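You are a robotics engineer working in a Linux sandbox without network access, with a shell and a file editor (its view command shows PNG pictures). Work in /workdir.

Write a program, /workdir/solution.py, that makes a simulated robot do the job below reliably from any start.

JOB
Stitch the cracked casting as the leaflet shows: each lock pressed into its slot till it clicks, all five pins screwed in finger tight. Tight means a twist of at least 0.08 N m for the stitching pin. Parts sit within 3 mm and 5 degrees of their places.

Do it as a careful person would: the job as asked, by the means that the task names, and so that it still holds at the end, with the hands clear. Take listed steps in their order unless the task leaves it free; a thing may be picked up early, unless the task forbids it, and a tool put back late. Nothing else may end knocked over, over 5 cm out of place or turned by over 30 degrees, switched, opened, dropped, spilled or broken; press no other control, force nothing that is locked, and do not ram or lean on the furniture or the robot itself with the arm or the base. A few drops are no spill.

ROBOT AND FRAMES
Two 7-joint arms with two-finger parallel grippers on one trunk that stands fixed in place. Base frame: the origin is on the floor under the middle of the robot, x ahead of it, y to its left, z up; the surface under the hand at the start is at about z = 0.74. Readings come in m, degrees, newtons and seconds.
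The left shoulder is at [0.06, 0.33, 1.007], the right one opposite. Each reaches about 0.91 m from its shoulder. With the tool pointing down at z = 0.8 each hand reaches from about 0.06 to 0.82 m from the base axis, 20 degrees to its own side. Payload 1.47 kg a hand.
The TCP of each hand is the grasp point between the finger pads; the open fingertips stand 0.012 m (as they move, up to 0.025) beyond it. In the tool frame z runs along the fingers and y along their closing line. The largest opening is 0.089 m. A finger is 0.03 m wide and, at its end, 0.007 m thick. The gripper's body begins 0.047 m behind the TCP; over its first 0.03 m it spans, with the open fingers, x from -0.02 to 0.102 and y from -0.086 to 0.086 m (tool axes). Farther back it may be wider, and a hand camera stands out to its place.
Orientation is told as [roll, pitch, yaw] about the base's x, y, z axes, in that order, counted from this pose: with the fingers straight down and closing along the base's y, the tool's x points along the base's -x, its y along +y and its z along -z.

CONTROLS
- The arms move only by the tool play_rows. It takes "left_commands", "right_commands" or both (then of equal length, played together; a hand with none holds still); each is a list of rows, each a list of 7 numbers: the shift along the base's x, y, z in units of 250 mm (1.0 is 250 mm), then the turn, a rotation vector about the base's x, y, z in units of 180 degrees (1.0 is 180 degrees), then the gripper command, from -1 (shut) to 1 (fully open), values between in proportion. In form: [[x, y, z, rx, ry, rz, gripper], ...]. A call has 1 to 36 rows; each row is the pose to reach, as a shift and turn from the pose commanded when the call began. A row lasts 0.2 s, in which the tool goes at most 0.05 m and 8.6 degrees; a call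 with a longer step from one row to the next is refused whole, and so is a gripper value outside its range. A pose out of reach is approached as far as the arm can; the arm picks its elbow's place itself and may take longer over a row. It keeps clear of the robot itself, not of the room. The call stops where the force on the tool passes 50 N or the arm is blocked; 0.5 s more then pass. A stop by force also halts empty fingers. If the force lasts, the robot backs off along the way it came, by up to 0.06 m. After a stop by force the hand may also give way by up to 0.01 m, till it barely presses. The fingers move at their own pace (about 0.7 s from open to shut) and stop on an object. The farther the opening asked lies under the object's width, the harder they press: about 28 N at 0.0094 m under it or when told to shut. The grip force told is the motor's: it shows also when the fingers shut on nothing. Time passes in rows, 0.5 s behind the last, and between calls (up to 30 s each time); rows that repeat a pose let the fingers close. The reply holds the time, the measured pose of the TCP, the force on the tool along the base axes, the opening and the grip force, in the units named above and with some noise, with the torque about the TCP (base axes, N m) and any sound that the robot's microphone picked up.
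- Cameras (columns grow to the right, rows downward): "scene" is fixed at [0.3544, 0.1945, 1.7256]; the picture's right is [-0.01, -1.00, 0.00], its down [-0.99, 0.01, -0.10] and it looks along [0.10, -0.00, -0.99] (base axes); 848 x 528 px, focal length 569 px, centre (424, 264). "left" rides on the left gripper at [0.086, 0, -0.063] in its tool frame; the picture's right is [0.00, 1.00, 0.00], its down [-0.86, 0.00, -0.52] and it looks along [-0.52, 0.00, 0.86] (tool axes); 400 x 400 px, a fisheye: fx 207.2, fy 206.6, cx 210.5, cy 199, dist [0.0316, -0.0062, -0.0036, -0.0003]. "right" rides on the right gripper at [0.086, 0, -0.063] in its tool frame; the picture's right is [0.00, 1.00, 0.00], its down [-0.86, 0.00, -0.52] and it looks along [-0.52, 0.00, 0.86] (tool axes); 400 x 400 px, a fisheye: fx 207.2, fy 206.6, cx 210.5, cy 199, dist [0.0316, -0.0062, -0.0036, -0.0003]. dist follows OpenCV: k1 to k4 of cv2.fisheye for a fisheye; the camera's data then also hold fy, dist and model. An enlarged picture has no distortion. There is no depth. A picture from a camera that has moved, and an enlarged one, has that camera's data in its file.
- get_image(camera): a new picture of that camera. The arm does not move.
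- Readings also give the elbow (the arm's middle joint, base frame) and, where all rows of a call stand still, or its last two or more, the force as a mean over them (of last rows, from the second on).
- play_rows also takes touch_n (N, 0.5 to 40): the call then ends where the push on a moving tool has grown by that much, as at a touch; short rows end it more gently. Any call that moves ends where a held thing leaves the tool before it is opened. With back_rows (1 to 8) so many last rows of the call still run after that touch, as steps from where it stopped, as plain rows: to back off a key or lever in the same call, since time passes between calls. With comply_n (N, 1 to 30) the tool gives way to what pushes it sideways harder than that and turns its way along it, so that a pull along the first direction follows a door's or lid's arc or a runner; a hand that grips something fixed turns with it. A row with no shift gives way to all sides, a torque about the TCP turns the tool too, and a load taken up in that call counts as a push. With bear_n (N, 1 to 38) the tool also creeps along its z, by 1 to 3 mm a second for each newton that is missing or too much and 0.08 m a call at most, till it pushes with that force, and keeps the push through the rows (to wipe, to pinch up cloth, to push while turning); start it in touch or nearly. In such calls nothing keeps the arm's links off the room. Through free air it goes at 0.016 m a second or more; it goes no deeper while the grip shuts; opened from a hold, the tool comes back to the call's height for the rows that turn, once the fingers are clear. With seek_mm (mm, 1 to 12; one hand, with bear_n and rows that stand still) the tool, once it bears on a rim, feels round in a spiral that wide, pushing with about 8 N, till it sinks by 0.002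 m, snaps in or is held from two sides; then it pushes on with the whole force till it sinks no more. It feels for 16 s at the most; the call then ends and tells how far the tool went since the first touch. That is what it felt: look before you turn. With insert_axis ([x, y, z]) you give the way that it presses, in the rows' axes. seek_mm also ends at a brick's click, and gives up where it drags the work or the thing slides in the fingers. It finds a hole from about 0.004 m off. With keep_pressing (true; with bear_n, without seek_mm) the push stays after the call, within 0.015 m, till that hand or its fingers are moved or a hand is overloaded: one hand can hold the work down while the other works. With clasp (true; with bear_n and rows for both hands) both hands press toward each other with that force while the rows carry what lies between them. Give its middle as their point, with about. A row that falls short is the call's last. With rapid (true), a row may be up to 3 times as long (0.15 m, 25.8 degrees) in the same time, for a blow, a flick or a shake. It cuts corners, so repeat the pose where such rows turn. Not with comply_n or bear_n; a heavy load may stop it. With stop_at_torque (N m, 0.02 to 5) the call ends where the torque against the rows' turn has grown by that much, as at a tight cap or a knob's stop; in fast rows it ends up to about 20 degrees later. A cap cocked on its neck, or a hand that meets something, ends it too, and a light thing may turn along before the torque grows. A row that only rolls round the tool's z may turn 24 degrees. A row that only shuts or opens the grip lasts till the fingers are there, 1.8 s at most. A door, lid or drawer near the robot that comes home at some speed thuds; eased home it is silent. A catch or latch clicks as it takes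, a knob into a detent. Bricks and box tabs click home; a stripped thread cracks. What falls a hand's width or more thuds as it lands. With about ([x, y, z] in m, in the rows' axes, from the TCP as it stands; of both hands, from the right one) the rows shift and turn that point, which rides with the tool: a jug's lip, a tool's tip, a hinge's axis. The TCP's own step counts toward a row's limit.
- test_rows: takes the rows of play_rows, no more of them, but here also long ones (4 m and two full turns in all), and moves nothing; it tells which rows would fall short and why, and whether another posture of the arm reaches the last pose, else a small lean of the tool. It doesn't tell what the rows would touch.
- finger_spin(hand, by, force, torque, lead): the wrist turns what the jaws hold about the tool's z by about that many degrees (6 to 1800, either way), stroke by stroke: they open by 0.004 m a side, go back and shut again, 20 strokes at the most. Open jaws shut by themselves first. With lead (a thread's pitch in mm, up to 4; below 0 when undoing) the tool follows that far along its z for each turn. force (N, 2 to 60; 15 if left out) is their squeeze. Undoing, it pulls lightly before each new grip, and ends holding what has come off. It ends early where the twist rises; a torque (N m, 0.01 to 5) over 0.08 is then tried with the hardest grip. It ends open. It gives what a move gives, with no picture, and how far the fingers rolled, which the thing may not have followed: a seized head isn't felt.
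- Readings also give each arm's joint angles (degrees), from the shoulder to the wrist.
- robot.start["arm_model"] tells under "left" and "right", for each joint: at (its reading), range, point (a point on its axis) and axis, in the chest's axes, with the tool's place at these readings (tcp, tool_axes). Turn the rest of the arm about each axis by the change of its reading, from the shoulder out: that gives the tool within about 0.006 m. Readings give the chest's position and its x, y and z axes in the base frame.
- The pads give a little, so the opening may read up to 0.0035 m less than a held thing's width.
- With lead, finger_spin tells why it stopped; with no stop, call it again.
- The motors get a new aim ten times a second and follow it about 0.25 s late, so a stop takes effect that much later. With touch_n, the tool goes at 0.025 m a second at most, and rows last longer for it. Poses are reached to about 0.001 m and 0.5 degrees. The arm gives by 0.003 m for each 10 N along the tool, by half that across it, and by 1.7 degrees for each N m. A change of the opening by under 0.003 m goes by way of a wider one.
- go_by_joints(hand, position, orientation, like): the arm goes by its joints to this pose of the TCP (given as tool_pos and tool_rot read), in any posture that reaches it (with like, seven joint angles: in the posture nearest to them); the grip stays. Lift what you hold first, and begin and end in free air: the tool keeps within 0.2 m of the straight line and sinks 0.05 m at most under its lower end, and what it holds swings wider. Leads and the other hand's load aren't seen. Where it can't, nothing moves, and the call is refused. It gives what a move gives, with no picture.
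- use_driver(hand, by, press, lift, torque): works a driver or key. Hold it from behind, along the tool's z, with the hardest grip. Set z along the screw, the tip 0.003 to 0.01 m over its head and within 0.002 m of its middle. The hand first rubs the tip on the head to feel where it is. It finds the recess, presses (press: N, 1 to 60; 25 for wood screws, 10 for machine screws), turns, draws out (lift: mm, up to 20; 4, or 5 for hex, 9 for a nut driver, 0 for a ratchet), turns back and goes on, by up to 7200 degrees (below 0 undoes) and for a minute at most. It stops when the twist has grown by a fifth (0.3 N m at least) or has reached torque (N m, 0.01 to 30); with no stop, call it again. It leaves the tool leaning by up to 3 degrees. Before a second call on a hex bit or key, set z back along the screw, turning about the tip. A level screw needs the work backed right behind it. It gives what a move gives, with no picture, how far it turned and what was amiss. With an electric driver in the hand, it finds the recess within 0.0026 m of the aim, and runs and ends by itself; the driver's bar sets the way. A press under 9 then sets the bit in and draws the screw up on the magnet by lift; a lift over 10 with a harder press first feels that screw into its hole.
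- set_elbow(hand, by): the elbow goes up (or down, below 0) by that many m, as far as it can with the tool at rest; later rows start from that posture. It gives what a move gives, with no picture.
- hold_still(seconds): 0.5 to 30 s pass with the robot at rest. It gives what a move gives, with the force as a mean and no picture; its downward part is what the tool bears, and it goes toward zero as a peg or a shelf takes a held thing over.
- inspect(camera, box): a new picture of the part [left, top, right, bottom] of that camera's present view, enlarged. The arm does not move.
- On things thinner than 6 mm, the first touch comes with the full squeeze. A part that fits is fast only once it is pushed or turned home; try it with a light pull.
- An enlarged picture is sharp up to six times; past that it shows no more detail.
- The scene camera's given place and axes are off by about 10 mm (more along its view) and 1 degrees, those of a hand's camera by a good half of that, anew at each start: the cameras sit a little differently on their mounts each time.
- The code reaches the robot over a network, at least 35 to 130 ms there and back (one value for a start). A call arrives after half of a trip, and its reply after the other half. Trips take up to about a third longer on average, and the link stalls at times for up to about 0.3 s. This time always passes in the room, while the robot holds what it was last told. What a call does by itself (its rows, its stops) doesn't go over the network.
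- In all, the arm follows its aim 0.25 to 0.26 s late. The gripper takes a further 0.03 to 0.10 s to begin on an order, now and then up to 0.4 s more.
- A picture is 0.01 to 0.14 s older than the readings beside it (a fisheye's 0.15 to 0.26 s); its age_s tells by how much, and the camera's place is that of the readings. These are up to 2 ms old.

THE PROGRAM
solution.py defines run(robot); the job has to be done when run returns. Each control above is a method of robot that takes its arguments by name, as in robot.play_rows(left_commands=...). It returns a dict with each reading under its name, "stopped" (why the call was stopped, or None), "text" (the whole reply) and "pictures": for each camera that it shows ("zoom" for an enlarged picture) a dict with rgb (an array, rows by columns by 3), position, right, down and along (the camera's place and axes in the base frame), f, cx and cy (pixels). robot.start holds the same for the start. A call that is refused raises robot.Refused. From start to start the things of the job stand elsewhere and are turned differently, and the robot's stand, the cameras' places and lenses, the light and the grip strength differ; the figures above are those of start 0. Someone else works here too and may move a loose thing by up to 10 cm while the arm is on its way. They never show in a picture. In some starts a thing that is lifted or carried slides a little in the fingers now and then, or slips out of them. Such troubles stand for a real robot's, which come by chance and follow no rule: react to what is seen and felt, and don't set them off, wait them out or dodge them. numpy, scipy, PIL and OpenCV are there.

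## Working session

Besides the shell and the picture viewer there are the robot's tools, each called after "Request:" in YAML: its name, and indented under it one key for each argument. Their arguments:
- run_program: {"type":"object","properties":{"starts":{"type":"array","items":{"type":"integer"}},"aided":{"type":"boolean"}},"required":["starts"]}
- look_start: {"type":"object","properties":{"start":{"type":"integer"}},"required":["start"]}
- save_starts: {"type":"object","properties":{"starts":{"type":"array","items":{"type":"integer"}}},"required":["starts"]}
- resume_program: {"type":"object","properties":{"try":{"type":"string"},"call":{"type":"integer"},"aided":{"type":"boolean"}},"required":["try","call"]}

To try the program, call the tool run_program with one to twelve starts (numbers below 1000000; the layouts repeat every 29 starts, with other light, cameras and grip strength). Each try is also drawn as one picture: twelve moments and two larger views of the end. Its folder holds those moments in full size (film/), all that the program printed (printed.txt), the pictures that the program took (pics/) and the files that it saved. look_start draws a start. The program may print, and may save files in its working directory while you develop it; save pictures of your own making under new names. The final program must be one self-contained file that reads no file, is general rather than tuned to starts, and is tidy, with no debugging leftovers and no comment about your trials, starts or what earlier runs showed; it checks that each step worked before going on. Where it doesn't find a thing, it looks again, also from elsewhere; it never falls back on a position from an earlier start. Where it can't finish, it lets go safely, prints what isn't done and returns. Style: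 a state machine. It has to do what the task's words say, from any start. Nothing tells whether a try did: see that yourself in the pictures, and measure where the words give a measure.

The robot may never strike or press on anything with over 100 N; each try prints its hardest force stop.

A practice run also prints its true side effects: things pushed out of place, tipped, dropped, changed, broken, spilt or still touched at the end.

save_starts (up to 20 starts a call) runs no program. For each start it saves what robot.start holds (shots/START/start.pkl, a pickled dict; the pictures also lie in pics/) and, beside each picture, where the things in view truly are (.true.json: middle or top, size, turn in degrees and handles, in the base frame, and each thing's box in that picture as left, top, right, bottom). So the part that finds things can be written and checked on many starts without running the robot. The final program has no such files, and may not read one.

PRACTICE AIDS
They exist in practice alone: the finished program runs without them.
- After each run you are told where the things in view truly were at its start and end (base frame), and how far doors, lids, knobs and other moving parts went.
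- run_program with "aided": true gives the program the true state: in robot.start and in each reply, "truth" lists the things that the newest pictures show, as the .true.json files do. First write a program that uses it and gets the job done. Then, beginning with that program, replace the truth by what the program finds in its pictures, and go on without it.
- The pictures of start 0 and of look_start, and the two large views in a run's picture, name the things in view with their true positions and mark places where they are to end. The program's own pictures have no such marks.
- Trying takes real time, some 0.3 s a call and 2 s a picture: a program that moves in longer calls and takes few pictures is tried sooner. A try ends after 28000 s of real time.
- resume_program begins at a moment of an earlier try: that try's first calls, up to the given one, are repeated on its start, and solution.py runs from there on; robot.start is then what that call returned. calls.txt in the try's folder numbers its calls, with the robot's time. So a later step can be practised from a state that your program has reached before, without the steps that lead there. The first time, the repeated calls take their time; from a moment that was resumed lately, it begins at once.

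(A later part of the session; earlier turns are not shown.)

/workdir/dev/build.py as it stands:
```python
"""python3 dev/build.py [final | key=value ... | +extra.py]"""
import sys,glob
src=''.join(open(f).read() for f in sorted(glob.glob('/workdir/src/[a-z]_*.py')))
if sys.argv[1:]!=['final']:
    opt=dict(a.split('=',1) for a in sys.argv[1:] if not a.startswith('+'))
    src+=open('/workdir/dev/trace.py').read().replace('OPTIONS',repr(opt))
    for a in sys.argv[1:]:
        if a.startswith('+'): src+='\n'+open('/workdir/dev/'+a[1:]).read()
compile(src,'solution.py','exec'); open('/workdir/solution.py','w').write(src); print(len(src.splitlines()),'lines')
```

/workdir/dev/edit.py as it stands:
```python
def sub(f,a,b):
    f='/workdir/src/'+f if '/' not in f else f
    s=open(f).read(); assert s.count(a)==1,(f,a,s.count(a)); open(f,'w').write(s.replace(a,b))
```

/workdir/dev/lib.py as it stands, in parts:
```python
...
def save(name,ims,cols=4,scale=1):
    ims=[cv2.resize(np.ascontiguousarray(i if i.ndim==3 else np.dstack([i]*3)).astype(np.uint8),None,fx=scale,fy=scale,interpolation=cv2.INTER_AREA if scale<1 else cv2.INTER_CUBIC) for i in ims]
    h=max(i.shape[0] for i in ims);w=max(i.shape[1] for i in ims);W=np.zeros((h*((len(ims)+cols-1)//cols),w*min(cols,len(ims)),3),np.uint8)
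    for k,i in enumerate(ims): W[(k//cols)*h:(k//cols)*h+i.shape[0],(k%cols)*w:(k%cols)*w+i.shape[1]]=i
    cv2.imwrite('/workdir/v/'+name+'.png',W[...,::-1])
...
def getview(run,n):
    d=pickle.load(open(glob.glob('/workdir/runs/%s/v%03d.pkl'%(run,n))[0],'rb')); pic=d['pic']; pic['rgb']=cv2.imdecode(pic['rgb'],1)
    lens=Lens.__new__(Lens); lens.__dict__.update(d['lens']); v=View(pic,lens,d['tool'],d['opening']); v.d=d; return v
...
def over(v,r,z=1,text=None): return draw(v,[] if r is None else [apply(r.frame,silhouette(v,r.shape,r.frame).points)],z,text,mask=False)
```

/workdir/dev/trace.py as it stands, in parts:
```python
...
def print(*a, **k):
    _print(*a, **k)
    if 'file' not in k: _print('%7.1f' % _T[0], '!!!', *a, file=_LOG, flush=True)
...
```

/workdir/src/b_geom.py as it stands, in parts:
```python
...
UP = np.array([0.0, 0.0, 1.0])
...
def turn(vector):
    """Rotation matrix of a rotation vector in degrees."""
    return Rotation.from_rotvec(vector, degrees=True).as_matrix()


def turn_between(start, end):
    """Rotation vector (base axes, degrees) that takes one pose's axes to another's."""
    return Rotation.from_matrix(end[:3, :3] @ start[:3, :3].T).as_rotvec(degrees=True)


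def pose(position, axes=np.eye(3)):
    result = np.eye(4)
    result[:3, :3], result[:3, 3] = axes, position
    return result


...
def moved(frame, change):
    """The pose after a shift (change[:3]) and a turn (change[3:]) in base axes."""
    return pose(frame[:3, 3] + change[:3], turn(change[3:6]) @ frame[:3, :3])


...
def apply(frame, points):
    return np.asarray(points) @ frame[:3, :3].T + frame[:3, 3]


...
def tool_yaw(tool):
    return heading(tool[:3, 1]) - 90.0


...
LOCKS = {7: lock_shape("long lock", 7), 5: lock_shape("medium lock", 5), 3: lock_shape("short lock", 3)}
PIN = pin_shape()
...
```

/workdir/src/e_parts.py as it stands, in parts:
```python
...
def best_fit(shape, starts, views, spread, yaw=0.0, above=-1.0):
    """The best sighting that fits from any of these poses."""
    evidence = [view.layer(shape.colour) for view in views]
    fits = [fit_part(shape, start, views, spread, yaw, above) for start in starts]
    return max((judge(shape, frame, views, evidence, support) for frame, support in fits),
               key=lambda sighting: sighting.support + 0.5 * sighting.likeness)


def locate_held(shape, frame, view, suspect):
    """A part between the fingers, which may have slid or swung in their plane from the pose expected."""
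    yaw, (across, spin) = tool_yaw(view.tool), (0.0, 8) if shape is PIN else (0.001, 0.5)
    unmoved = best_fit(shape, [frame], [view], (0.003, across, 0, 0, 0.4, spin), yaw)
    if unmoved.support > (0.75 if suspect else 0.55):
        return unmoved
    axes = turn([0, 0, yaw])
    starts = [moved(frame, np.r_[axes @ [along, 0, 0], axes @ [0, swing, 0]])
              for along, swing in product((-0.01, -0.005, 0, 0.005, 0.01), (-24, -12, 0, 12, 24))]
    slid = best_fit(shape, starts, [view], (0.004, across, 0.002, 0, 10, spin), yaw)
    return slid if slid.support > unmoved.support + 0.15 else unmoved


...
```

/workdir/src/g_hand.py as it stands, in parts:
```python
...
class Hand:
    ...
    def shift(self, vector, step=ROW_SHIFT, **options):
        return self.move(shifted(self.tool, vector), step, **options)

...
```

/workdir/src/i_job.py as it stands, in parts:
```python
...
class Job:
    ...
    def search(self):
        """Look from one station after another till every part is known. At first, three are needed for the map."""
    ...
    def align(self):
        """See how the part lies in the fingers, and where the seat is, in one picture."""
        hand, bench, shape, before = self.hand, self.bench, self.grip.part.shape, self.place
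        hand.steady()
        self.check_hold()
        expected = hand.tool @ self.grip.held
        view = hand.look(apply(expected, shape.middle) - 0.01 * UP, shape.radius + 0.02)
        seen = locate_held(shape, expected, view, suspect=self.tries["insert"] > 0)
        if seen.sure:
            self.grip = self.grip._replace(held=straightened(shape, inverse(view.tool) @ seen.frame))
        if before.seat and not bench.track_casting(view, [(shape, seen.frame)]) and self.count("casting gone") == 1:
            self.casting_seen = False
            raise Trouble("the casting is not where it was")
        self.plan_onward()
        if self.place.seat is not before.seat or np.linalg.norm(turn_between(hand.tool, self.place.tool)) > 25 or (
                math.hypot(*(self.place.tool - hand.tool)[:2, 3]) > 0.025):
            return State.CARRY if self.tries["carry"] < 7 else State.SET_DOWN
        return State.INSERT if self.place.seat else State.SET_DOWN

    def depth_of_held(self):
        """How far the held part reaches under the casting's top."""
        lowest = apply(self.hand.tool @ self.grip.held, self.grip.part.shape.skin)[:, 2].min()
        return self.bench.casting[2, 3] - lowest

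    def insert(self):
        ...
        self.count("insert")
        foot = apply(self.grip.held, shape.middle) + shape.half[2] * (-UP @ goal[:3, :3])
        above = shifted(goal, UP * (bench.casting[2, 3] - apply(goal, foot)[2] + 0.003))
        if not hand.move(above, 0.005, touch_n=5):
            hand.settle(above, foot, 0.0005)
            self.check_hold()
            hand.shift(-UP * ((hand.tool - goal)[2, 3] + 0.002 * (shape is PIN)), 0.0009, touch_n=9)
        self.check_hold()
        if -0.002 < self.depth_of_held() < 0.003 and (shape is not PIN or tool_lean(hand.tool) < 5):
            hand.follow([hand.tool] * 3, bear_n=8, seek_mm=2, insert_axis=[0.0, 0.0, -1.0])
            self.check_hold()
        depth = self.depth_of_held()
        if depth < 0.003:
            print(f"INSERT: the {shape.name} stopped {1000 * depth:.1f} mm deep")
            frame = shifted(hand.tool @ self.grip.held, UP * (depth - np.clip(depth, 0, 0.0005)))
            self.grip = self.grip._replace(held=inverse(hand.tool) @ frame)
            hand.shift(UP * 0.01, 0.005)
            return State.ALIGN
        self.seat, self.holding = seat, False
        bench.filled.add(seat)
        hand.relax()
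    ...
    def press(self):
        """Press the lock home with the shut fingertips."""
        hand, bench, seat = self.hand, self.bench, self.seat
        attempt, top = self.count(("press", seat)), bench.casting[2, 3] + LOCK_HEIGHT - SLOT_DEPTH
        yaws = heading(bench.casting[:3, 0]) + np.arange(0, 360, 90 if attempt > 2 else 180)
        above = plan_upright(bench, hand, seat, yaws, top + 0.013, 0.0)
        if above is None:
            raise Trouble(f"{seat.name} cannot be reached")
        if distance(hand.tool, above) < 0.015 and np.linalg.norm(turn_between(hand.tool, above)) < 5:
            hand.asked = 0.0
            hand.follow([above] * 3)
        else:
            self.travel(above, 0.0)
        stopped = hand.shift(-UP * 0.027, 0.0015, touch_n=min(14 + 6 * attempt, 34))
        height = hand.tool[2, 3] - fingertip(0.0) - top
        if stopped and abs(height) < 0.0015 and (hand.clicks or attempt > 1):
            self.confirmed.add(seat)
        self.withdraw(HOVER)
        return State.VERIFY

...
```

```bash
cd /workdir/dev; cat > e51.py <<'EOF'
from edit import sub
sub('i_job.py',"stopped = hand.shift(-UP * 0.027, 0.0015, touch_n=min(14 + 6 * attempt, 34))","pressed = hand.shift(-UP * 0.033, 0.0015, touch_n=min(14 + 6 * attempt, 34)) or hand.force[2] > 12")
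sub('i_job.py',"if stopped and abs(height) < 0.0015","if pressed and abs(height) < 0.0015")
EOF
python3 e51.py; cd ..; python3 dev/brief.py '015_start[012]*' | cut -c1-420
```

```text
##### 015_start0
 MAKE_ROOM FIND_CASTING CALIBRATE SEARCH
  80 c65 l [l long c1.8 p0 b0] <<CARRY: the long lock has slipped out>> RECOVER SEARCH
 104 c82 l [l long c2.1 p0 b0] held(0.63|0.2 0.2 0.0|0.0 -0.1 0.1) snap
 142 c107 l [l long tilt90.0 c35.8 p0 b0] held(0.95|-0.1 0.1 0.0|-0.0 0.5 0.1) SET_DOWN SEARCH
 202 c135 l [l long tilt-90.0 c25.5 p55 b-0] held(0.70|-7.1 -0.3 6.6|-0.1 -0.9 -0.1) SET_DOWN SEARCH
 262 c165 l [l long c2.4 p0 b0] held(0.74|-0.2 0.1 -0.0|0.0 -0.2 0.2) snap
 300 c191 l [l medium c2.0 p0 b0] held(0.81|-0.2 0.1 -0.0|-0.0 -0.0 0.2) snap
 341 c213 l [l medium c3.1 p0 b0] held(0.72|0.6 0.1 0.0|-0.0 -0.3 0.0) snap
 382 c236 l [l short c1.5 p0 b0] held(0.82|-0.5 0.2 -0.0|0.0 0.1 0.0) snap
 416 c261 l [l short c2.2 p0 b0] held(0.85|-1.4 -0.0 0.0|-0.0 -0.2 -0.0) SEEK snap
 462 c293 l [l pin c3.0 p0 b0] held(0.94|-0.4 0.0 -0.0|-0.0 -0.1 -0.0)
 576 c347 l [l pin c2.3 p0 b0] held(1.00|-0.6 0.0 -0.0|0.0 -0.2 -1.0)
 691 c400 l [l pin c3.7 p0 b0] held(0.71|0.2 -0.0 0.0|-0.0 -0.1 0.2)
 799 c451 l [l pin c3.6 p0 b0] held(0.93|-0.0 0.0 0.0|-0.0 -0.1 -1.6)
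 907 c506 l [l pin c3.8 p0 b0] held(0.83|-0.2 0.0 -0.0|0.0 -0.0 -2.2)
1016 c560 l LEAVE <<All six locks are pressed in and all five pins are tight.>> end  1020.9 
##### 015_start10
 MAKE_ROOM FIND_CASTING CALIBRATE SEARCH
  71 c62 l [l long c2.0 p0 b0] held(0.67|-0.2 0.2 -0.0|-0.0 0.1 0.1) snap
 107 c83 l [l long c2.4 p0 b0] held(0.65|0.0 0.4 -0.0|-0.0 0.1 0.3) snap
 141 c109 l [l medium c2.3 p0 b0] held(0.85|-0.4 0.3 -0.0|0.0 -0.1 0.1) snap
 173 c134 l [l medium c2.1 p0 b0] held(0.73|-0.6 0.2 -0.0|0.0 -0.0 -0.1) snap
 208 c158 l [l short c2.0 p0 b0] held(0.89|-0.4 0.4 -0.0|0.0 0.1 -0.0) snap
 246 c184 l [l short c2.1 p0 b0] held(0.88|-0.1 0.3 0.0|-0.0 0.1 -0.0) SEEK snap
 287 c210 l [l pin c3.5 p0 b0] held(0.99|-0.2 0.0 -0.0|0.0 -0.1 -0.4)
 398 c264 l [l pin c3.2 p0 b0] held(0.85|-0.3 0.0 -0.0|-0.0 -0.0 0.3)
 507 c317 l [l pin c3.7 p0 b0] held(0.83|-0.7 -0.0 -0.0|0.0 -0.0 -1.5)
 618 c371 l [l pin c4.1 p0 b0] held(0.85|-0.4 0.0 -0.0|0.0 -0.1 -1.4)
 728 c427 l CALIBRATE
 760 c454 r [r pin c4.3 p0 b0] held(0.71|0.5 0.0 0.0|0.0 -0.1 -3.6)
 876 c505 r LEAVE <<All six locks are pressed in and all five pins are tight.>> end   880.5 
##### 015_start14
 MAKE_ROOM FIND_CASTING CALIBRATE SEARCH
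  73 c64 l [l long c2.3 p0 b0] held(0.81|0.1 -0.1 0.0|0.0 -0.3 -0.2) snap
 112 c87 l [l long c2.9 p0 b0] held(0.82|0.4 -0.1 -0.0|-0.0 -0.2 -0.1) snap
 148 c114 l [l medium c1.5 p0 b0] held(0.69|-0.0 0.0 0.0|-0.0 -0.2 -0.2) <<INSERT: the medium lock has slipped out>> RECOVER SEARCH
 170 c134 l snap
 181 c140 l [l medium c1.8 p0 b0] held(0.79|-0.1 0.0 -0.0|-0.0 0.1 -0.0) snap
 213 c166 l [l short c1.7 p0 b0] held(0.80|-0.2 0.0 -0.0|0.0 0.1 -0.0) snap
 248 c193 l [l short c2.0 p0 b0] <<PICK: the short lock has slipped out>> RECOVER SEARCH
 267 c208 l [l short c2.0 p0 b0] held(0.88|-0.7 -0.0 -0.0|0.0 0.1 -0.1) SEEK snap
 311 c230 l [l pin c3.5 p0 b0] held(0.69|1.8 0.0 0.0|0.0 0.0 -0.5) SEEK <<INSERT: the pin stopped 2.6 mm deep>> held(0.93|2.6 -0.0 2.5|0.4 1.8 -2.0) SEEK
 391 c262 l REGRIP
 479 c306 l [l pin c3.8 p0 b0] held(1.00|-0.4 -0.0 0.0|0.0 -0.2 1.9)
 591 c364 l [l pin c9.0 p35 b0] held(0.69|-0.1 0.0 -0.0|0.3 0.1 -0.4)
 624 c385 l REGRIP
 716 c429 l [l pin c10.0 p45 b-0] held(1.00|0.0 0.0 0.0|0.3 0.0 -0.3)
 747 c455 l REGRIP
 840 c501 l CALIBRATE
 874 c531 r [r pin c9.1 p35 b-0] held(0.68|0.2 0.0 0.2|1.1 0.1 -1.5)
 906 c547 r REGRIP
 996 c590 r LEAVE <<All six locks are pressed in and all five pins are tight.>> end  1001.5 
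##### 015_start2
 MAKE_ROOM FIND_CASTING CALIBRATE SEARCH
 137 c111 l [l long c2.0 p0 b0] held(0.70|-0.0 0.4 -0.0|-0.0 -0.2 -0.0) snap
 172 c134 l [l long c2.3 p0 b0] held(0.72|0.4 0.3 0.0|-0.0 -0.0 -0.1) snap
 207 c159 l [l medium c1.6 p0 b0] held(0.71|0.3 0.3 0.0|0.0 0.3 -0.0) snap
 238 c181 l [l medium c7.6 p24 b-0] held(0.72|0.3 0.3 0.1|0.1 0.1 -0.3) snap
 285 c208 l [l short c1.8 p0 b0] held(0.83|-0.5 0.3 -0.0|0.0 0.2 -0.0) snap
 316 c231 l [l short c2.4 p0 b0] held(0.87|0.1 0.3 0.0|0.0 0.1 -0.0) SEEK snap
 369 c258 l [l pin c3.4 p0 b0] held(0.80|-0.1 0.0 0.0|-0.0 -0.1 -1.2)
 480 c310 l [l pin c3.4 p0 b0] held(0.76|-0.2 0.0 0.0|-0.0 -0.1 -1.6)
 589 c361 l [l pin c3.4 p0 b0] held(0.60|-0.5 -0.0 0.0|0.0 -0.1 0.2)
 701 c415 l [l pin c4.8 p0 b0] held(0.87|0.0 0.0 -0.0|-0.0 -0.1 -2.2)
 810 c465 l [l pin c9.2 p45 b-0] held(1.00|0.0 -0.0 0.0|-0.4 -0.0 0.4)
 838 c484 l REGRIP
 937 c533 l LEAVE <<All six locks are pressed in and all five pins are tight.>> end   940.7 
##### 015_start26
 MAKE_ROOM FIND_CASTING CALIBRATE SEARCH
  80 c68 l [l long c2.4 p0 b0] held(0.62|0.4 0.0 0.0|-0.0 0.2 0.1) snap
 119 c90 l [l long c4.2 p0 b0] held(0.69|0.2 0.1 -0.0|0.0 -0.1 0.1) snap
 156 c117 l [l medium c2.3 p0 b0] held(0.81|0.0 -0.1 -0.0|0.0 -0.2 0.0) snap
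 194 c144 l [l medium c5.7 p-0 b-10] held(0.84|-1.2 -0.1 0.0|-0.0 -0.4 -0.0) SEEK snap
 249 c168 l [l short c2.4 p0 b0] held(0.88|0.1 -0.1 0.0|0.0 0.0 0.0) snap
 283 c191 l [l short c2.2 p0 b0] held(0.89|0.4 -0.1 0.0|0.0 0.1 -0.0) snap
 315 c215 l [l pin c3.6 p0 b0] held(0.91|-0.2 0.0 -0.0|0.0 -0.2 -1.0)
 430 c268 l [l pin c3.9 p0 b0] held(0.69|-0.1 0.0 -0.0|-0.0 -0.0 3.6)
 544 c320 l [l pin c6.9 p12 b-0] held(0.93|-0.3 -0.0 -0.1|-0.5 -0.1 2.5)
 580 c340 l REGRIP
 676 c386 l [l pin c8.1 p24 b0] held(0.67|0.9 -0.0 0.4|0.3 -0.1 -0.6) <<INSERT: the pin stopped 2.6 mm deep>> held(0.65|1.9 -0.0 0.9|-0.4 -0.0 0.9) <<INSERT: the pin stopped 0.2 mm deep>> held(0.63|2.1 0.0 0.9|-0.3 0.0 0.6) <<INSERT: the pin stopped -0.1 mm deep>> held(0.90|2.4 0.0 1.1|-0.2 0.2 0.4) <<INSERT: the pin stopped -0.0 mm deep>> held(0.88|2.3 0.0 1.3|-0.5 1.9 0.8) held(0.76|2.1 0.0 1.0|1.6 -0.3 -3.6) SET_D
 748 c439 l [l pin c4.4 p0 b0] held(0.87|0.7 -0.0 -0.4|1.1 -1.8 11.0)
 861 c496 l [l pin c11.6 p55 b0] held(0.73|-0.1 0.0 -0.2|1.3 0.0 -0.9)
 889 c516 l REGRIP
 991 c566 l LEAVE <<All six locks are pressed in and all five pins are tight.>> end   995.8 
```

```bash
cd /workdir; awk '$1>=690 && $1<=750' runs/015_start26/log.txt | cut -c1-250 | grep -v "hold_\|look " | head -60
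```

```text
  690.6    392 l play_ 14 {'touch_n': 6} [0.7445, -0.0391, 0.7901] [-0.3, 24.2, 145.1] w 0.0279 F [-0.4, 0.3, 0.2] Mz -0.03 j7 -8/-7 
  691.6    393 l play_ 1  [0.7444, -0.0391, 0.7901] [-0.3, 24.2, 145.1] w 0.0128 F [0.4, 0.2, -0.9] Mz 0.01 j7 -8/-7 
  693.2    394 l play_ 4  [0.7445, -0.0401, 0.8545] [0.0, 23.8, 145.2] w 0.0128 F [-1.3, -0.2, 0.0] Mz 0.04 j7 -8/-7 
  693.2 == CARRY left call 394 done 9
  695.5    396 l play_ 4  [0.6371, 0.0331, 0.8354] [-0.1, 24.0, 140.2] w 0.0128 F [-0.5, -0.6, 0.5] Mz 0.05 j7 -17/-15 
  695.5    place pin 4 cost 6.0 (0.6355 0.0336 0.8112|180.0 -24.0 -39.9)
  695.5 == ALIGN left call 396 done 9
  696.7    locate_held ('pin (0.6442 0.0271 0.8161|0.1 -0.1 80.9) like 0.07 sup 0.67', 'moved', [0.9, -0.0, 0.4], [0.3, -0.1, -0.6], 'TRUE stitch err [ 1.2 -0.9  2.3] yaw -130.0 tilt 1') 0.1s
  696.7    refit_casting ([0.46, 0.08, 0.0], np.float64(-0.14)) 0.1s
  696.7    place pin 4 cost 5.9 (0.6359 0.0337 0.8112|180.0 -24.0 -40.1)
  696.7 == INSERT left call 398 done 9
  699.2    399 l play_ 4 {'touch_n': 5} [0.6342, 0.0344, 0.8182] [-0.1, 24.0, 139.7] w 0.0128 F [0.2, -0.6, 0.7] Mz 0.0 j7 -18/-15 
  700.0    400 l play_ 1  [0.6357, 0.0339, 0.8173] [-0.1, 23.9, 139.6] w 0.0128 F [0.8, -0.6, -0.7] Mz -0.02 j7 -18/-15 
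  701.0    401 l play_ 1  [0.6353, 0.0337, 0.8192] [0.0, 24.3, 140.0] w 0.0128 F [-0.4, 0.2, -0.4] Mz 0.0 j7 -18/-15 
  704.3    402 l play_ 12 {'touch_n': 9} [0.6356, 0.0336, 0.8136] [0.0, 24.3, 140.0] w 0.0128 F [-0.5, 0.2, 0.1] Mz -0.05 j7 -18/-15 ["stopped in row 12 (left hand): the force on the tool changed by as much as was asked; the commanded pose now lies o
  704.3 !!! INSERT: the pin stopped 2.6 mm deep
  705.5    403 l play_ 3  [0.6363, 0.0344, 0.824] [0.0, 24.3, 140.1] w 0.0128 F [-0.4, -0.2, 0.2] Mz -0.04 j7 -18/-15 
  705.5 == ALIGN left call 403 done 9
  707.7    locate_held ('pin (0.6448 0.0271 0.8063|-0.2 0.1 79.2) like 0.20 sup 0.65', 'moved', [1.9, -0.0, 0.9], [-0.4, -0.0, 0.9], 'TRUE stitch err [ 1.8 -1.9  4.6] yaw -130.0 tilt 0') 0.7s
  707.7    refit_casting ([-0.17, -0.01, 0.0], np.float64(0.01)) 0.1s
  707.7    place pin 4 cost 5.9 (0.6357 0.0337 0.8091|180.0 -24.0 -40.1)
  707.7 == INSERT left call 406 done 9
  709.7    407 l play_ 2 {'touch_n': 5} [0.635, 0.0338, 0.8173] [0.0, 24.3, 140.1] w 0.0128 F [0.1, -0.1, -0.3] Mz -0.02 j7 -18/-15 
  710.5    408 l play_ 1  [0.6355, 0.0331, 0.8172] [-0.1, 23.7, 139.5] w 0.0128 F [-0.9, 0.1, -0.1] Mz 0.0 j7 -18/-15 
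  711.4    409 l play_ 1  [0.6357, 0.0341, 0.8169] [0.0, 23.8, 140.0] w 0.0128 F [-0.1, -1.1, 0.0] Mz -0.03 j7 -18/-15 
  714.2    410 l play_ 11 {'touch_n': 9} [0.6356, 0.0334, 0.814] [-0.1, 23.8, 140.0] w 0.0128 F [0.2, -1.0, 0.2] Mz 0.01 j7 -18/-15 ["stopped in row 11 (left hand): the force on the tool changed by as much as was asked; the commanded pose now lies on
  714.2 !!! INSERT: the pin stopped 0.2 mm deep
  715.4    411 l play_ 3  [0.6364, 0.0348, 0.8231] [-0.1, 23.7, 140.0] w 0.0128 F [0.5, -0.6, -1.1] Mz -0.01 j7 -18/-15 
  715.4 == ALIGN left call 411 done 9
  717.6    locate_held ('pin (0.6447 0.0275 0.8063|0.2 -0.2 79.4) like 0.26 sup 0.63', 'moved', [2.1, 0.0, 0.9], [-0.3, 0.0, 0.6], 'TRUE stitch err [ 1.7 -1.5  4.6] yaw -130.0 tilt 0') 0.7s
  717.6    refit_casting ([-0.08, -0.05, 0.0], np.float64(-0.05)) 0.1s
  717.6    place pin 4 cost 5.9 (0.6356 0.0337 0.8091|180.0 -24.0 -40.1)
  717.6 == INSERT left call 414 done 9
  719.6    415 l play_ 2 {'touch_n': 5} [0.6352, 0.0334, 0.8173] [0.0, 24.2, 140.1] w 0.0128 F [0.0, -0.2, 0.2] Mz -0.02 j7 -18/-15 
  721.5    416 l play_ 12 {'touch_n': 9} [0.6353, 0.034, 0.8142] [0.0, 24.3, 140.1] w 0.0128 F [-0.5, 0.9, -0.4] Mz 0.01 j7 -18/-15 ["stopped in row 6 (left hand): the force on the tool changed by as much as was asked; the commanded pose now lies on 
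  721.5 !!! INSERT: the pin stopped -0.1 mm deep
  722.7    417 l play_ 3  [0.6354, 0.0331, 0.824] [0.0, 24.2, 140.1] w 0.0128 F [-0.1, 0.5, -0.6] Mz 0.03 j7 -18/-15 
  722.7 == ALIGN left call 417 done 9
  723.8    locate_held ('pin (0.6439 0.0260 0.8068|-0.3 0.2 79.7) like 0.17 sup 0.90', 'moved', [2.4, 0.0, 1.1], [-0.2, 0.2, 0.4], 'TRUE stitch err [ 2.  -2.1  5.1] yaw -130.0 tilt 0') 0.1s
  723.8    refit_casting ([0.0, 0.07, 0.0], np.float64(-0.04)) 0.1s
  723.8    place pin 4 cost 5.9 (0.6356 0.0337 0.8092|180.0 -24.0 -40.2)
  723.8 == INSERT left call 419 done 9
  725.2    420 l play_ 2 {'touch_n': 5} [0.6359, 0.0334, 0.8177] [0.1, 24.3, 139.5] w 0.0128 F [-0.1, 0.4, 0.7] Mz -0.04 j7 -19/-16 
  726.0    421 l play_ 1  [0.6358, 0.0341, 0.8173] [0.0, 23.7, 140.1] w 0.0128 F [0.2, 0.1, -0.5] Mz -0.03 j7 -18/-15 
  726.8    422 l play_ 1  [0.6356, 0.034, 0.8173] [0.0, 23.7, 139.5] w 0.0128 F [-0.2, -0.5, -0.8] Mz 0.03 j7 -18/-16 
  729.7    423 l play_ 12 {'touch_n': 9} [0.6354, 0.0338, 0.8143] [0.0, 23.8, 139.5] w 0.0128 F [-0.7, 0.2, -0.3] Mz 0.03 j7 -18/-16 ["stopped in row 11 (left hand): the force on the tool changed by as much as was asked; the commanded pose now lies o
  729.7 !!! INSERT: the pin stopped -0.0 mm deep
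  730.9    424 l play_ 3  [0.6353, 0.0341, 0.8235] [0.0, 23.7, 139.6] w 0.0128 F [-0.3, 0.2, 0.1] Mz 0.0 j7 -18/-16 
  730.9 == ALIGN left call 424 done 9
  732.0    locate_held ('pin (0.6437 0.0268 0.8060|-1.3 0.9 78.7) like 0.25 sup 0.88', 'moved', [2.3, 0.0, 1.3], [-0.5, 1.9, 0.8], 'TRUE stitch err [ 1.9 -1.4  4.2] yaw -130.0 tilt 0') 0.8s
  732.0    refit_casting ([-0.12, 0.22, 0.0], np.float64(0.0)) 0.1s
  732.0    place None cost 13.0 (0.4805 0.1866 0.7883|180.0 -24.0 -30.0)
  732.0 == CARRY left call 426 done 9
  735.9    428 l play_ 10  [0.4791, 0.1867, 0.8077] [0.0, 24.1, 150.0] w 0.0128 F [0.5, -0.6, -0.5] Mz -0.04 j7 -50/-14 
  735.9    place None cost 13.0 (0.4805 0.1866 0.7883|180.0 -24.0 -30.0)
  735.9 == ALIGN left call 428 done 9
  737.0    locate_held ('pin (0.4884 0.1811 0.7905|0.1 -0.1 93.9) like -0.08 sup 0.76', 'moved', [2.1, 0.0, 1.0], [1.6, -0.3, -3.6], 'TRUE stitch err [ 1.3 -0.9  4.7] yaw -120.0 tilt 1') 0.1s
  737.0    place None cost 13.0 (0.4805 0.1866 0.7883|180.0 -24.0 -30.0)
  737.0 == SET_DOWN left call 430 done 9
  738.5    431 l play_ 3 {'touch_n': 4} [0.4804, 0.1864, 0.7938] [0.1, 24.0, 150.3] w 0.0128 F [-0.3, -0.3, -0.3] Mz 0.0 j7 -54/-14 
```

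```bash
cd /workdir; cat > dev/slides.py <<'EOF'
import glob,re,sys
for f in sorted(glob.glob('/workdir/runs/%s/log.txt'%sys.argv[1])):
    first=True
    for l in open(f):
        if '== PICK' in l: first=True
        if 'locate_held' in l and first:
            first=False
            m=re.search(r"\('(\w+).*?like (\S+) sup (\S+)', 'moved', \[(.*?)\], \[(.*?)\], 'TRUE \w+\s+err \[(.*?)\] yaw (\S+) tilt (\w+)",l)
            if not m: continue
            mv=[float(x) for x in m[4].split(',')]; e=[float(x) for x in m[6].split()]
            if abs(e[2])>0.9 or abs(mv[2])>0.9 or abs(mv[0])>1.2 or int(m[8])%90>2 or abs(e[0])>1 or abs(e[1])>1 or float(m[2])<0.3: print(f.split('/')[-2],l.split()[0],m[1],'like',m[2],'sup',m[3],'moved',mv,m[5],'err',e,'tilt',m[8])
EOF
python3 dev/slides.py '01[0-5]*'; grep -c locate_held runs/01[0-5]*/log.txt | awk -F: '{s+=$2} END{print s}'
```

```text
012_start0 286.0 medium like 0.90 sup 0.98 moved [-0.4, -0.3, 0.3] 0.0, 0.2, -0.2 err [0.6, -0.9, -0.5] tilt 89
012_start0 1168.4 medium like 0.98 sup 0.96 moved [-0.3, -0.2, 0.1] 0.0, 0.2, -0.0 err [-0.3, -0.2, -0.7] tilt 89
012_start1 863.5 pin like 0.72 sup 1.00 moved [-0.1, -0.1, -1.5] -0.2, -12.4, 0.3 err [-2.8, 2.4, 0.5] tilt 2
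012_start3 303.4 pin like 0.96 sup 0.88 moved [-0.2, -0.2, 0.1] 0.0, -0.2, 0.2 err [0.1, 0.2, -1.1] tilt 1
013_start1 529.1 pin like 0.32 sup 0.72 moved [1.7, 0.0, 0.0] 0.0, 0.0, -2.7 err [0.8, 1.5, 2.8] tilt 0
013_start1 793.2 pin like 0.29 sup 1.00 moved [1.0, 0.0, 0.2] 0.5, -0.3, -2.2 err [0.7, 0.3, 0.4] tilt 0
013_start1 915.2 pin like -0.37 sup 0.70 moved [-0.1, 0.0, -0.1] -0.0, 0.1, 0.0 err [0.6, -0.5, -0.7] tilt 1
013_start2 512.9 pin like 0.29 sup 0.78 moved [-0.5, 0.0, 0.0] -0.0, -0.1, -2.4 err [-0.1, 0.2, -0.6] tilt 1
013_start2 629.6 pin like 0.29 sup 0.56 moved [-0.3, 0.0, 0.0] -0.0, -0.1, -0.0 err [-0.8, -0.2, 0.1] tilt 1
013_start2 739.6 pin like 0.24 sup 0.85 moved [0.2, -0.0, 0.0] 0.0, -0.1, -0.5 err [0.0, 0.6, 0.0] tilt 0
013_start2 858.0 pin like -0.32 sup 0.98 moved [-0.0, -0.0, -0.0] -0.6, 0.1, 0.6 err [-0.2, -0.3, -0.8] tilt 1
013_start26 409.4 medium like 0.98 sup 0.77 moved [-0.9, 0.0, 1.3] 0.0, 1.4, 0.1 err [-0.5, 0.0, -0.9] tilt 2
013_start26 448.1 medium like 0.96 sup 0.79 moved [-0.9, -0.1, -0.0] 0.0, -0.4, -0.0 err [-1.4, 0.3, -1.0] tilt 1
013_start26 759.3 short like 0.81 sup 0.78 moved [-3.0, -0.3, 3.8] 0.0, 2.7, 0.0 err [-2.4, -4.0, -1.4] tilt 0
013_start27 355.1 pin like 0.19 sup 1.00 moved [-0.0, -0.0, -0.0] 0.0, -0.3, -0.4 err [-0.2, -0.3, -0.0] tilt 0
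013_start27 468.5 pin like 0.14 sup 0.91 moved [-0.1, -0.0, 0.0] 0.0, -0.1, 1.6 err [0.1, -0.1, -0.2] tilt 1
013_start27 583.5 pin like 0.15 sup 0.87 moved [0.8, -0.0, -0.0] -0.0, -0.2, 1.6 err [0.7, -0.0, 0.8] tilt 0
013_start27 708.2 pin like 0.70 sup 0.59 moved [-2.3, 0.0, 1.3] 2.1, -0.0, 3.7 err [-0.3, -1.2, -0.3] tilt 1
013_start27 823.2 pin like 0.03 sup 0.94 moved [0.2, -0.0, 0.1] 0.3, -0.2, -1.4 err [-0.1, -0.0, -0.1] tilt 0
013_start3 271.9 short like 0.96 sup 0.82 moved [-0.6, 0.1, 0.0] -0.0, -0.1, -0.0 err [-1.1, 0.0, 0.2] tilt 1
013_start3 311.8 pin like 0.27 sup 0.66 moved [-0.2, -0.0, -0.0] -0.0, -0.0, 0.2 err [-0.9, 0.3, -0.1] tilt 1
013_start3 425.5 pin like 0.27 sup 0.58 moved [-0.1, -0.0, -0.0] -0.0, -0.0, 1.1 err [-0.6, -0.1, -0.7] tilt 1
013_start3 662.2 pin like 0.07 sup 0.75 moved [-0.2, -0.0, -0.1] -0.1, -0.1, 0.5 err [-0.2, 0.2, -0.9] tilt 1
013_start3 821.0 pin like -0.03 sup 0.86 moved [0.2, 0.0, 0.0] 0.3, -0.2, -1.4 err [-0.0, 0.5, -0.0] tilt 1
013_start5 345.0 pin like 0.22 sup 1.00 moved [-0.3, 0.0, 0.0] 0.0, -0.2, -0.9 err [0.1, 0.2, -0.8] tilt 0
013_start5 460.4 pin like 0.12 sup 0.79 moved [-0.2, -0.0, 0.0] 0.0, -0.1, 0.1 err [-0.7, 0.2, -0.4] tilt 1
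013_start5 571.2 pin like -0.37 sup 0.74 moved [-0.1, 0.0, -0.1] -0.4, -0.0, 0.3 err [-0.3, -0.2, -0.6] tilt 1
013_start5 693.5 pin like -0.38 sup 1.00 moved [-0.0, -0.0, -0.0] 0.1, 0.0, -0.1 err [-0.3, -0.2, 0.1] tilt 1
013_start5 894.9 pin like 0.03 sup 0.92 moved [1.9, -0.0, -0.8] 1.3, -2.1, -12.2 err [0.9, 0.8, -0.0] tilt 1
015_start0 436.8 short like 0.99 sup 0.85 moved [-1.4, -0.0, 0.0] -0.0, -0.2, -0.0 err [-1.4, 0.3, -1.4] tilt 0
015_start0 483.3 pin like 0.26 sup 0.94 moved [-0.4, 0.0, -0.0] -0.0, -0.1, -0.0 err [-0.3, -0.4, 0.2] tilt 0
015_start0 600.1 pin like 0.25 sup 1.00 moved [-0.6, 0.0, -0.0] 0.0, -0.2, -1.0 err [-0.1, 0.3, -0.4] tilt 0
015_start10 309.9 pin like 0.29 sup 0.99 moved [-0.2, 0.0, -0.0] 0.0, -0.1, -0.4 err [-0.3, -0.7, -0.4] tilt 1
015_start10 419.9 pin like 0.23 sup 0.85 moved [-0.3, 0.0, -0.0] -0.0, -0.0, 0.3 err [-0.4, -0.5, -0.0] tilt 1
015_start10 788.9 pin like 0.29 sup 0.71 moved [0.5, 0.0, 0.0] 0.0, -0.1, -3.6 err [-0.2, 0.9, -1.0] tilt 1
015_start14 335.3 pin like 0.21 sup 0.69 moved [1.8, 0.0, 0.0] 0.0, 0.0, -0.5 err [1.3, 0.9, 3.0] tilt 0
015_start14 614.7 pin like -0.32 sup 0.69 moved [-0.1, 0.0, -0.0] 0.3, 0.1, -0.4 err [-0.5, -0.5, 0.2] tilt 0
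015_start14 738.9 pin like -0.25 sup 1.00 moved [0.0, 0.0, 0.0] 0.3, 0.0, -0.3 err [0.4, -0.2, -1.0] tilt 1
015_start14 898.3 pin like -0.31 sup 0.68 moved [0.2, 0.0, 0.2] 1.1, 0.1, -1.5 err [0.6, 0.4, -0.2] tilt 1
015_start2 723.8 pin like 0.25 sup 0.87 moved [0.0, 0.0, -0.0] -0.0, -0.1, -2.2 err [-0.4, -0.4, 0.1] tilt 1
015_start2 828.8 pin like -0.31 sup 1.00 moved [0.0, -0.0, 0.0] -0.4, -0.0, 0.4 err [-0.2, 0.5, -0.3] tilt 1
015_start26 216.1 medium like 0.96 sup 0.84 moved [-1.2, -0.1, 0.0] -0.0, -0.4, -0.0 err [-1.6, -0.1, -0.7] tilt 1
015_start26 455.4 pin like 0.29 sup 0.69 moved [-0.1, 0.0, -0.0] -0.0, -0.0, 3.6 err [-0.9, -0.5, -0.2] tilt 1
015_start26 571.6 pin like 0.14 sup 0.93 moved [-0.3, -0.0, -0.1] -0.5, -0.1, 2.5 err [0.4, 0.5, -0.6] tilt 1
015_start26 696.7 pin like 0.07 sup 0.67 moved [0.9, -0.0, 0.4] 0.3, -0.1, -0.6 err [1.2, -0.9, 2.3] tilt 1
015_start26 880.7 pin like -0.34 sup 0.73 moved [-0.1, 0.0, -0.2] 1.3, 0.0, -0.9 err [-0.0, -0.3, -0.3] tilt 0
015_start6 321.0 pin like 0.29 sup 0.66 moved [0.0, -0.0, 0.0] -0.0, -0.0, 1.3 err [-0.5, -0.8, -0.5] tilt 1
015_start6 561.8 pin like 0.06 sup 1.00 moved [-0.2, -0.0, -0.0] -0.1, -0.3, 0.6 err [-0.3, -0.5, -0.3] tilt 0
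015_start6 686.5 pin like 0.11 sup 0.88 moved [0.4, -0.0, 0.2] -0.6, -0.1, 1.4 err [-0.3, -0.1, -0.4] tilt 0
015_start6 845.9 pin like 0.03 sup 0.97 moved [0.6, -0.0, 0.1] 0.4, -0.2, -2.1 err [-0.1, -0.1, 0.1] tilt 0
015_start7 596.8 pin like 0.25 sup 0.97 moved [-0.6, 0.0, -0.0] -0.0, -0.1, 1.9 err [-0.6, 0.2, -0.1] tilt 1
015_start7 703.9 pin like 0.23 sup 0.68 moved [0.0, -0.0, 0.0] -0.0, -0.1, -0.2 err [-0.2, 0.2, -0.1] tilt 1
015_start7 819.9 pin like 0.08 sup 1.00 moved [0.1, -0.0, 0.0] -0.1, -0.1, 0.3 err [-0.0, 0.2, 0.0] tilt 0
015_start7 939.9 pin like 0.28 sup 0.93 moved [0.0, -0.0, 0.0] -0.3, -0.2, 0.6 err [0.2, -0.4, -0.9] tilt 0
231
```

```bash
cd /workdir/dev; cat lib.py | head -40; cat > e52.py <<'EOF'
from edit import sub
sub('e_parts.py','''def locate_held(shape, frame, view, suspect):
    """A part between the fingers, which may have slid or swung in their plane from the pose expected."""
    yaw, (across, spin) = tool_yaw(view.tool), (0.0, 8) if shape is PIN else (0.001, 0.5)
    unmoved = best_fit(shape, [frame], [view], (0.003, across, 0, 0, 0.4, spin), yaw)
    if unmoved.support > (0.75 if suspect else 0.55):
        return unmoved
    axes = turn([0, 0, yaw])
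    starts = [moved(frame, np.r_[axes @ [along, 0, 0], axes @ [0, swing, 0]])
              for along, swing in product((-0.01, -0.005, 0, 0.005, 0.01), (-24, -12, 0, 12, 24))]
    slid = best_fit(shape, starts, [view], (0.004, across, 0.002, 0, 10, spin), yaw)
    return slid if slid.support > unmoved.support + 0.15 else unmoved
''','''def locate_held(shape, frame, view, felt):
    """A part between the fingers, which may have slid or swung in their plane from the pose expected.

    One picture hardly tells a sag from a shift along the pads; a sag is likelier, unless the height has been felt.
    """
    yaw, (across, spin) = tool_yaw(view.tool), (0.0, 8) if shape is PIN else (0.001, 0.5)
    along, sag = (0.003, 0.0) if felt else (0.0003, 0.003)
    plain = best_fit(shape, [frame], [view], (along, across, sag, 0, 0.4, spin), yaw)
    if plain.support > (0.75 if felt else 0.55):
        return plain
    axes = turn([0, 0, yaw])
    shifts = [[0, 0, -2 * sag]] + [[x, 0, 0] for x in (-0.01, -0.005, 0, 0.005, 0.01)]
    starts = [moved(frame, np.r_[axes @ shift, axes @ [0, swing, 0]])
              for shift, swing in product(shifts, (-24, -12, 0, 12, 24))]
    slid = best_fit(shape, starts, [view], (0.004, across, sag, 0, 10, spin), yaw)
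    return slid if slid.support > plain.support + 0.15 else plain
''')
sub('i_job.py','''suspect=self.tries["insert"] > 0)
        if seen.sure:''','''felt=self.tries["insert"] > 0)
        if seen.sure or (shape is PIN and seen.support > 0.55):''')
sub('i_job.py','''        if -0.002 < self.depth_of_held() < 0.003 and''','''        enough = 0.002 if shape is PIN else 0.003
        if -0.002 < self.depth_of_held() < enough and''')
sub('i_job.py','''        if depth < 0.003:''','''        if depth < enough:''')
EOF
python3 e52.py
cat > t22.py <<'EOF'
from lib import *
import glob,re,sys
rows=[]
for f in sorted(glob.glob('/workdir/runs/%s/log.txt'%sys.argv[1])):
    first=True; run=f.split('/')[-2]
    for l in open(f):
        if '== PICK' in l: first=True
        m=re.search(r'look (\d+) call',l)
        if m: n=int(m[1])
        if 'locate_held' in l and first:
            first=False
            m=re.search(r"\('([\w ]+) \((\S+) (\S+) (\S+)\|(\S+) (\S+) (\S+)\) like (\S+) sup (\S+)', 'moved', \[(.*?)\], \[(.*?)\], 'TRUE \w+\s+err \[(.*?)\] yaw (\S+) tilt (\w+)",l)
            if not m: continue
            shape={s.name:s for s in (PIN,*LOCKS.values())}[m[1]]
            seen=pose([float(m[i]) for i in (2,3,4)],Rotation.from_euler('xyz',[float(m[i]) for i in (5,6,7)],degrees=True).as_matrix())
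            v=getview(run,n); v=v[0] if isinstance(v,tuple) else v
            mv=v.tool[:3,:3]@np.array([float(x) for x in m[10].split(',')])/1000; rt=v.tool[:3,:3]@np.array([float(x) for x in m[11].split(',')])
            exp=moved(seen,np.r_[-mv,-rt]); true=apply(seen,shape.middle)-np.array([float(x) for x in m[12].split()])/1000
            r=locate_held(shape,exp,v,False); Y=turn([0,0,tool_yaw(v.tool)])
            e=[1000*(apply(F,shape.middle)-true)@Y for F in (exp,seen,r.frame)]
            rows.append((shape is PIN,*np.concatenate(e)))
            if max(abs(x).max() for x in e)>1.2 or r.support<0.55: print(run,n,m[1],'exp',e[0].round(1),'old',e[1].round(1),'new',e[2].round(1),'sup %s %.2f'%(m[9],r.support),'turn',(turn_between(exp,r.frame)@Y).round(0))
rows=np.array(rows)
for k in (0,1): print('pin' if k else 'lock',(rows[:,0]==k).sum(),np.sqrt((rows[rows[:,0]==k,1:]**2).mean(0)).round(2))
EOF
python3 t22.py '01[35]*'
```

```text
import glob,pickle,sys,os,time
SRC='/workdir/src/'
exec(''.join(open(f).read() for f in sorted(glob.glob(SRC+'[a-z]_*.py'))))
np.set_printoptions(precision=4,suppress=True,linewidth=200)
def toolpose(read,h): return pose(read[h+'_tool_pos'],Rotation.from_euler('xyz',read[h+'_tool_rot'],degrees=True).as_matrix()@TOOL_DOWN)
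def load(pattern): return [pickle.load(open(f,'rb')) for f in sorted(glob.glob(pattern))]
def save(name,ims,cols=4,scale=1):
    ims=[cv2.resize(np.ascontiguousarray(i if i.ndim==3 else np.dstack([i]*3)).astype(np.uint8),None,fx=scale,fy=scale,interpolation=cv2.INTER_AREA if scale<1 else cv2.INTER_CUBIC) for i in ims]
    h=max(i.shape[0] for i in ims);w=max(i.shape[1] for i in ims);W=np.zeros((h*((len(ims)+cols-1)//cols),w*min(cols,len(ims)),3),np.uint8)
    for k,i in enumerate(ims): W[(k//cols)*h:(k//cols)*h+i.shape[0],(k%cols)*w:(k%cols)*w+i.shape[1]]=i
    cv2.imwrite('/workdir/v/'+name+'.png',W[...,::-1])
def draw(view,items,z=1,text=None,mask=True):
    im=cv2.resize(np.array(view.picture['rgb']),None,fx=z,fy=z,interpolation=cv2.INTER_CUBIC)
    if mask:
        c,_=cv2.findContours(cv2.resize(view.layer('clear').astype(np.uint8),None,fx=z,fy=z),cv2.RETR_LIST,cv2.CHAIN_APPROX_NONE); cv2.drawContours(im,c,-1,(0,160,255),1)
    for P in items:
        for u in view.project(P) if len(P) else []:
            u=((u+.5)*z-.5).round().astype(int)
            if 0<=u[0]<im.shape[1] and 0<=u[1]<im.shape[0]: im[u[1],u[0]]=(0,255,0)
    if text: cv2.putText(im,text,(3,14),0,0.45,(255,255,0),1)
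    return im
def getview(run,n):
    d=pickle.load(open(glob.glob('/workdir/runs/%s/v%03d.pkl'%(run,n))[0],'rb')); pic=d['pic']; pic['rgb']=cv2.imdecode(pic['rgb'],1)
    lens=Lens.__new__(Lens); lens.__dict__.update(d['lens']); v=View(pic,lens,d['tool'],d['opening']); v.d=d; return v
def fs(F): return '(%.4f %.4f %.4f|%s)' % (*F[:3, 3], ' '.join('%.1f' % v for v in Rotation.from_matrix(F[:3, :3]).as_euler('xyz', degrees=True)))
def ss(r): return None if r is None else '%s %s like %.2f sup %.2f' % (r.shape.name, fs(r.frame), r.likeness, r.support)
def getbench(run,pattern):
    d=pickle.load(open(sorted(glob.glob('/workdir/runs/%s/b%s*.pkl'%(run,pattern)))[0],'rb')); b=Bench(); shapes={s.name:s for s in (PIN,*LOCKS.values())}
    b.casting,b.leaflet=d['casting'],d['leaflet']; b.mat=d['mat'] and Box(*d['mat']); b.rack=d['rack'] and Box(*d['rack'])
    b.loose=[Sighting(shapes[n],f,1,1,1) for n,f in d['loose']]; b.filled={SEATS[i] for i in d['filled']}; b.done={SEATS[i] for i in d['done']}; return b
def over(v,r,z=1,text=None): return draw(v,[] if r is None else [apply(r.frame,silhouette(v,r.shape,r.frame).points)],z,text,mask=False)
013_start1 56 pin exp [ 0.1 -0.6  2.8] old [-1.6 -0.6  2.8] new [ 0.3 -0.6 -0.4] sup 0.72 1.00 turn [-0. -0.  0.]
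013_start26 53 medium lock exp [ 0.5 -0.2 -1. ] old [ 1.4 -0.3 -1. ] new [ 0.6 -0.2 -0.1] sup 0.79 0.68 turn [0. 0. 0.]
013_start26 77 short lock exp [0.  0.2 0. ] old [ 4.7 -0.1 -1.4] new [ 5.4 -0.  -1.5] sup 0.78 0.76 turn [-0.  2. -0.]
013_start27 55 pin exp [-1.4  0.1 -0.3] old [ 1.2  0.1 -0.3] new [ 1.4 -0.  -3.1] sup 0.59 0.83 turn [ -0. -16.  -3.]
013_start5 74 pin exp [ 0.2 -0.7 -1.2] old [-1.1 -0.4  0. ] new [-1.4 -0.5  0.4] sup 0.92 0.93 turn [ 1. -2. 11.]
015_start0 46 medium lock exp [ 1.2 -0.3 -0.6] old [ 0.6 -0.2 -0.6] new [ 1.  -0.3 -1.1] sup 0.72 0.86 turn [-0. -0.  0.]
015_start0 52 short lock exp [ 0.  -0.3 -1.4] old [ 1.4 -0.3 -1.4] new [ 0.1 -0.2 -0.2] sup 0.85 0.85 turn [-0.  0. -0.]
015_start10 60 pin exp [-0.4 -0.  -1. ] old [-0.9 -0.  -1. ] new [-0.4 -0.  -1.4] sup 0.71 0.77 turn [-0. -0.  4.]
015_start14 47 pin exp [0.2 0.2 3. ] old [-1.6  0.2  3. ] new [ 0.2  0.2 -0.2] sup 0.69 0.97 turn [ 0. -0. -0.]
015_start2 80 pin exp [-0.9 -0.2  0.2] old [-0.3 -0.2  0.2] new [ 1.4 -0.1 -1.5] sup 0.60 0.94 turn [ 1.  1. -7.]
015_start26 33 medium lock exp [ 0.4  0.2 -0.7] old [ 1.6  0.1 -0.7] new [0.6 0.2 0.2] sup 0.84 0.70 turn [0. 0. 0.]
015_start26 52 pin exp [-0.5 -0.1  2.3] old [-1.5 -0.1  2.3] new [-0.5 -0.1  0.2] sup 0.67 0.88 turn [ 0. -0. -1.]
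015_start6 54 pin exp [ 0.7  0.2 -0.4] old [ 0.2  0.2 -0.4] new [ 0.6  0.2 -1.4] sup 0.88 0.87 turn [-0.  0. -1.]
lock 60 [0.42 0.31 0.46 0.8  0.37 0.5  0.82 0.36 0.5 ]
pin 61 [0.44 0.36 0.78 0.6  0.35 0.76 0.51 0.34 0.73]
```

```bash
cd /workdir/dev; cat > t23.py <<'EOF'
from lib import *
import glob,re,sys
ims=[]
for run,N in (('013_start26',77),('013_start27',55),('015_start2',80),('013_start5',74)):
    for l in open('/workdir/runs/%s/log.txt'%run):
        m=re.search(r'look (\d+) call',l)
        if m: n=int(m[1])
        if 'locate_held' in l and n==N:
            m=re.search(r"\('([\w ]+) \((\S+) (\S+) (\S+)\|(\S+) (\S+) (\S+)\) like (\S+) sup (\S+)', 'moved', \[(.*?)\], \[(.*?)\], 'TRUE \w+\s+err \[(.*?)\] yaw (\S+) tilt (\w+)",l)
            shape={s.name:s for s in (PIN,*LOCKS.values())}[m[1]]
            seen=pose([float(m[i]) for i in (2,3,4)],Rotation.from_euler('xyz',[float(m[i]) for i in (5,6,7)],degrees=True).as_matrix())
            v=getview(run,n)
            mv=v.tool[:3,:3]@np.array([float(x) for x in m[10].split(',')])/1000; rt=v.tool[:3,:3]@np.array([float(x) for x in m[11].split(',')])
            exp=moved(seen,np.r_[-mv,-rt]); r=locate_held(shape,exp,v,False)
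            pl=best_fit(shape,[exp],[v],(0.0003,0.001*(shape is not PIN),0.003,0,0.4,8 if shape is PIN else .5),tool_yaw(v.tool))
            print(run,v.picture['rgb'].shape,pl.support,pl.likeness,r.support,r.likeness)
            ims+=[over(v,pl,1,'plain'),over(v,r,1,'slid')]
save('a',ims,4,0.6)
EOF
python3 t23.py
```

```text
013_start26 (400, 400, 3) 0.4807899594306946 0.7230712413285831 0.7554210424423218 0.8090183796749022
013_start27 (400, 400, 3) 0.49309027194976807 0.6838173862249969 0.8313252925872803 0.7861368611600092
015_start2 (400, 400, 3) 0.5277777910232544 0.2957948279604637 0.9350649118423462 0.3240328438799883
013_start5 (400, 400, 3) 0.484375 0.01415613571412929 0.9344262480735779 0.026986485194493006
```

View /workdir/v/a.png

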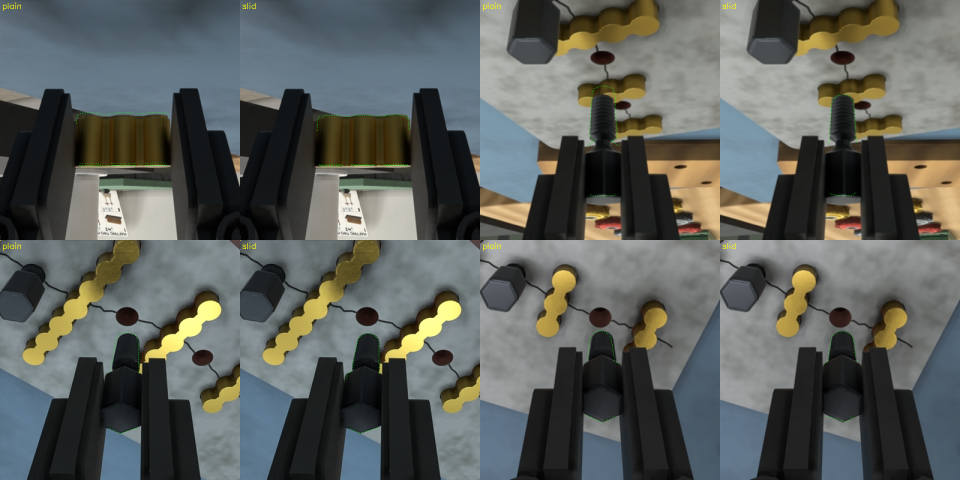

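```bash
cd /workdir/dev; cat > e53.py <<'EOF'
from edit import sub
sub('e_parts.py','(0.75 if felt else 0.55)','(0.75 if felt else 0.42)')
EOF
python3 e53.py; cd ..; python3 dev/brief.py '015_start[679]*' | cut -c1-330 | grep -v "is not fast"| grep "<<\|SEEK\|SET_DOWN\|####"; python3 dev/build.py
```

```text
##### 015_start6
 255 c189 l [l short c2.1 p0 b0] held(0.82|-0.4 -0.0 0.0|-0.0 -0.0 -0.1) SEEK snap
 948 c543 r LEAVE <<All six locks are pressed in and all five pins are tight.>> end   953.6 
##### 015_start7
 288 c209 l [l long c2.2 p0 b0] held(0.58|0.3 0.1 0.0|0.0 -0.3 -0.0) SEEK snap
1044 c613 l LEAVE <<All six locks are pressed in and all five pins are tight.>> end  1047.6 
##### 015_start9
 118 c92 l [l long c5.6 p0 b10] held(0.69|-0.9 0.1 0.0|-0.0 -0.8 -0.4) SEEK snap
2019 lines
```

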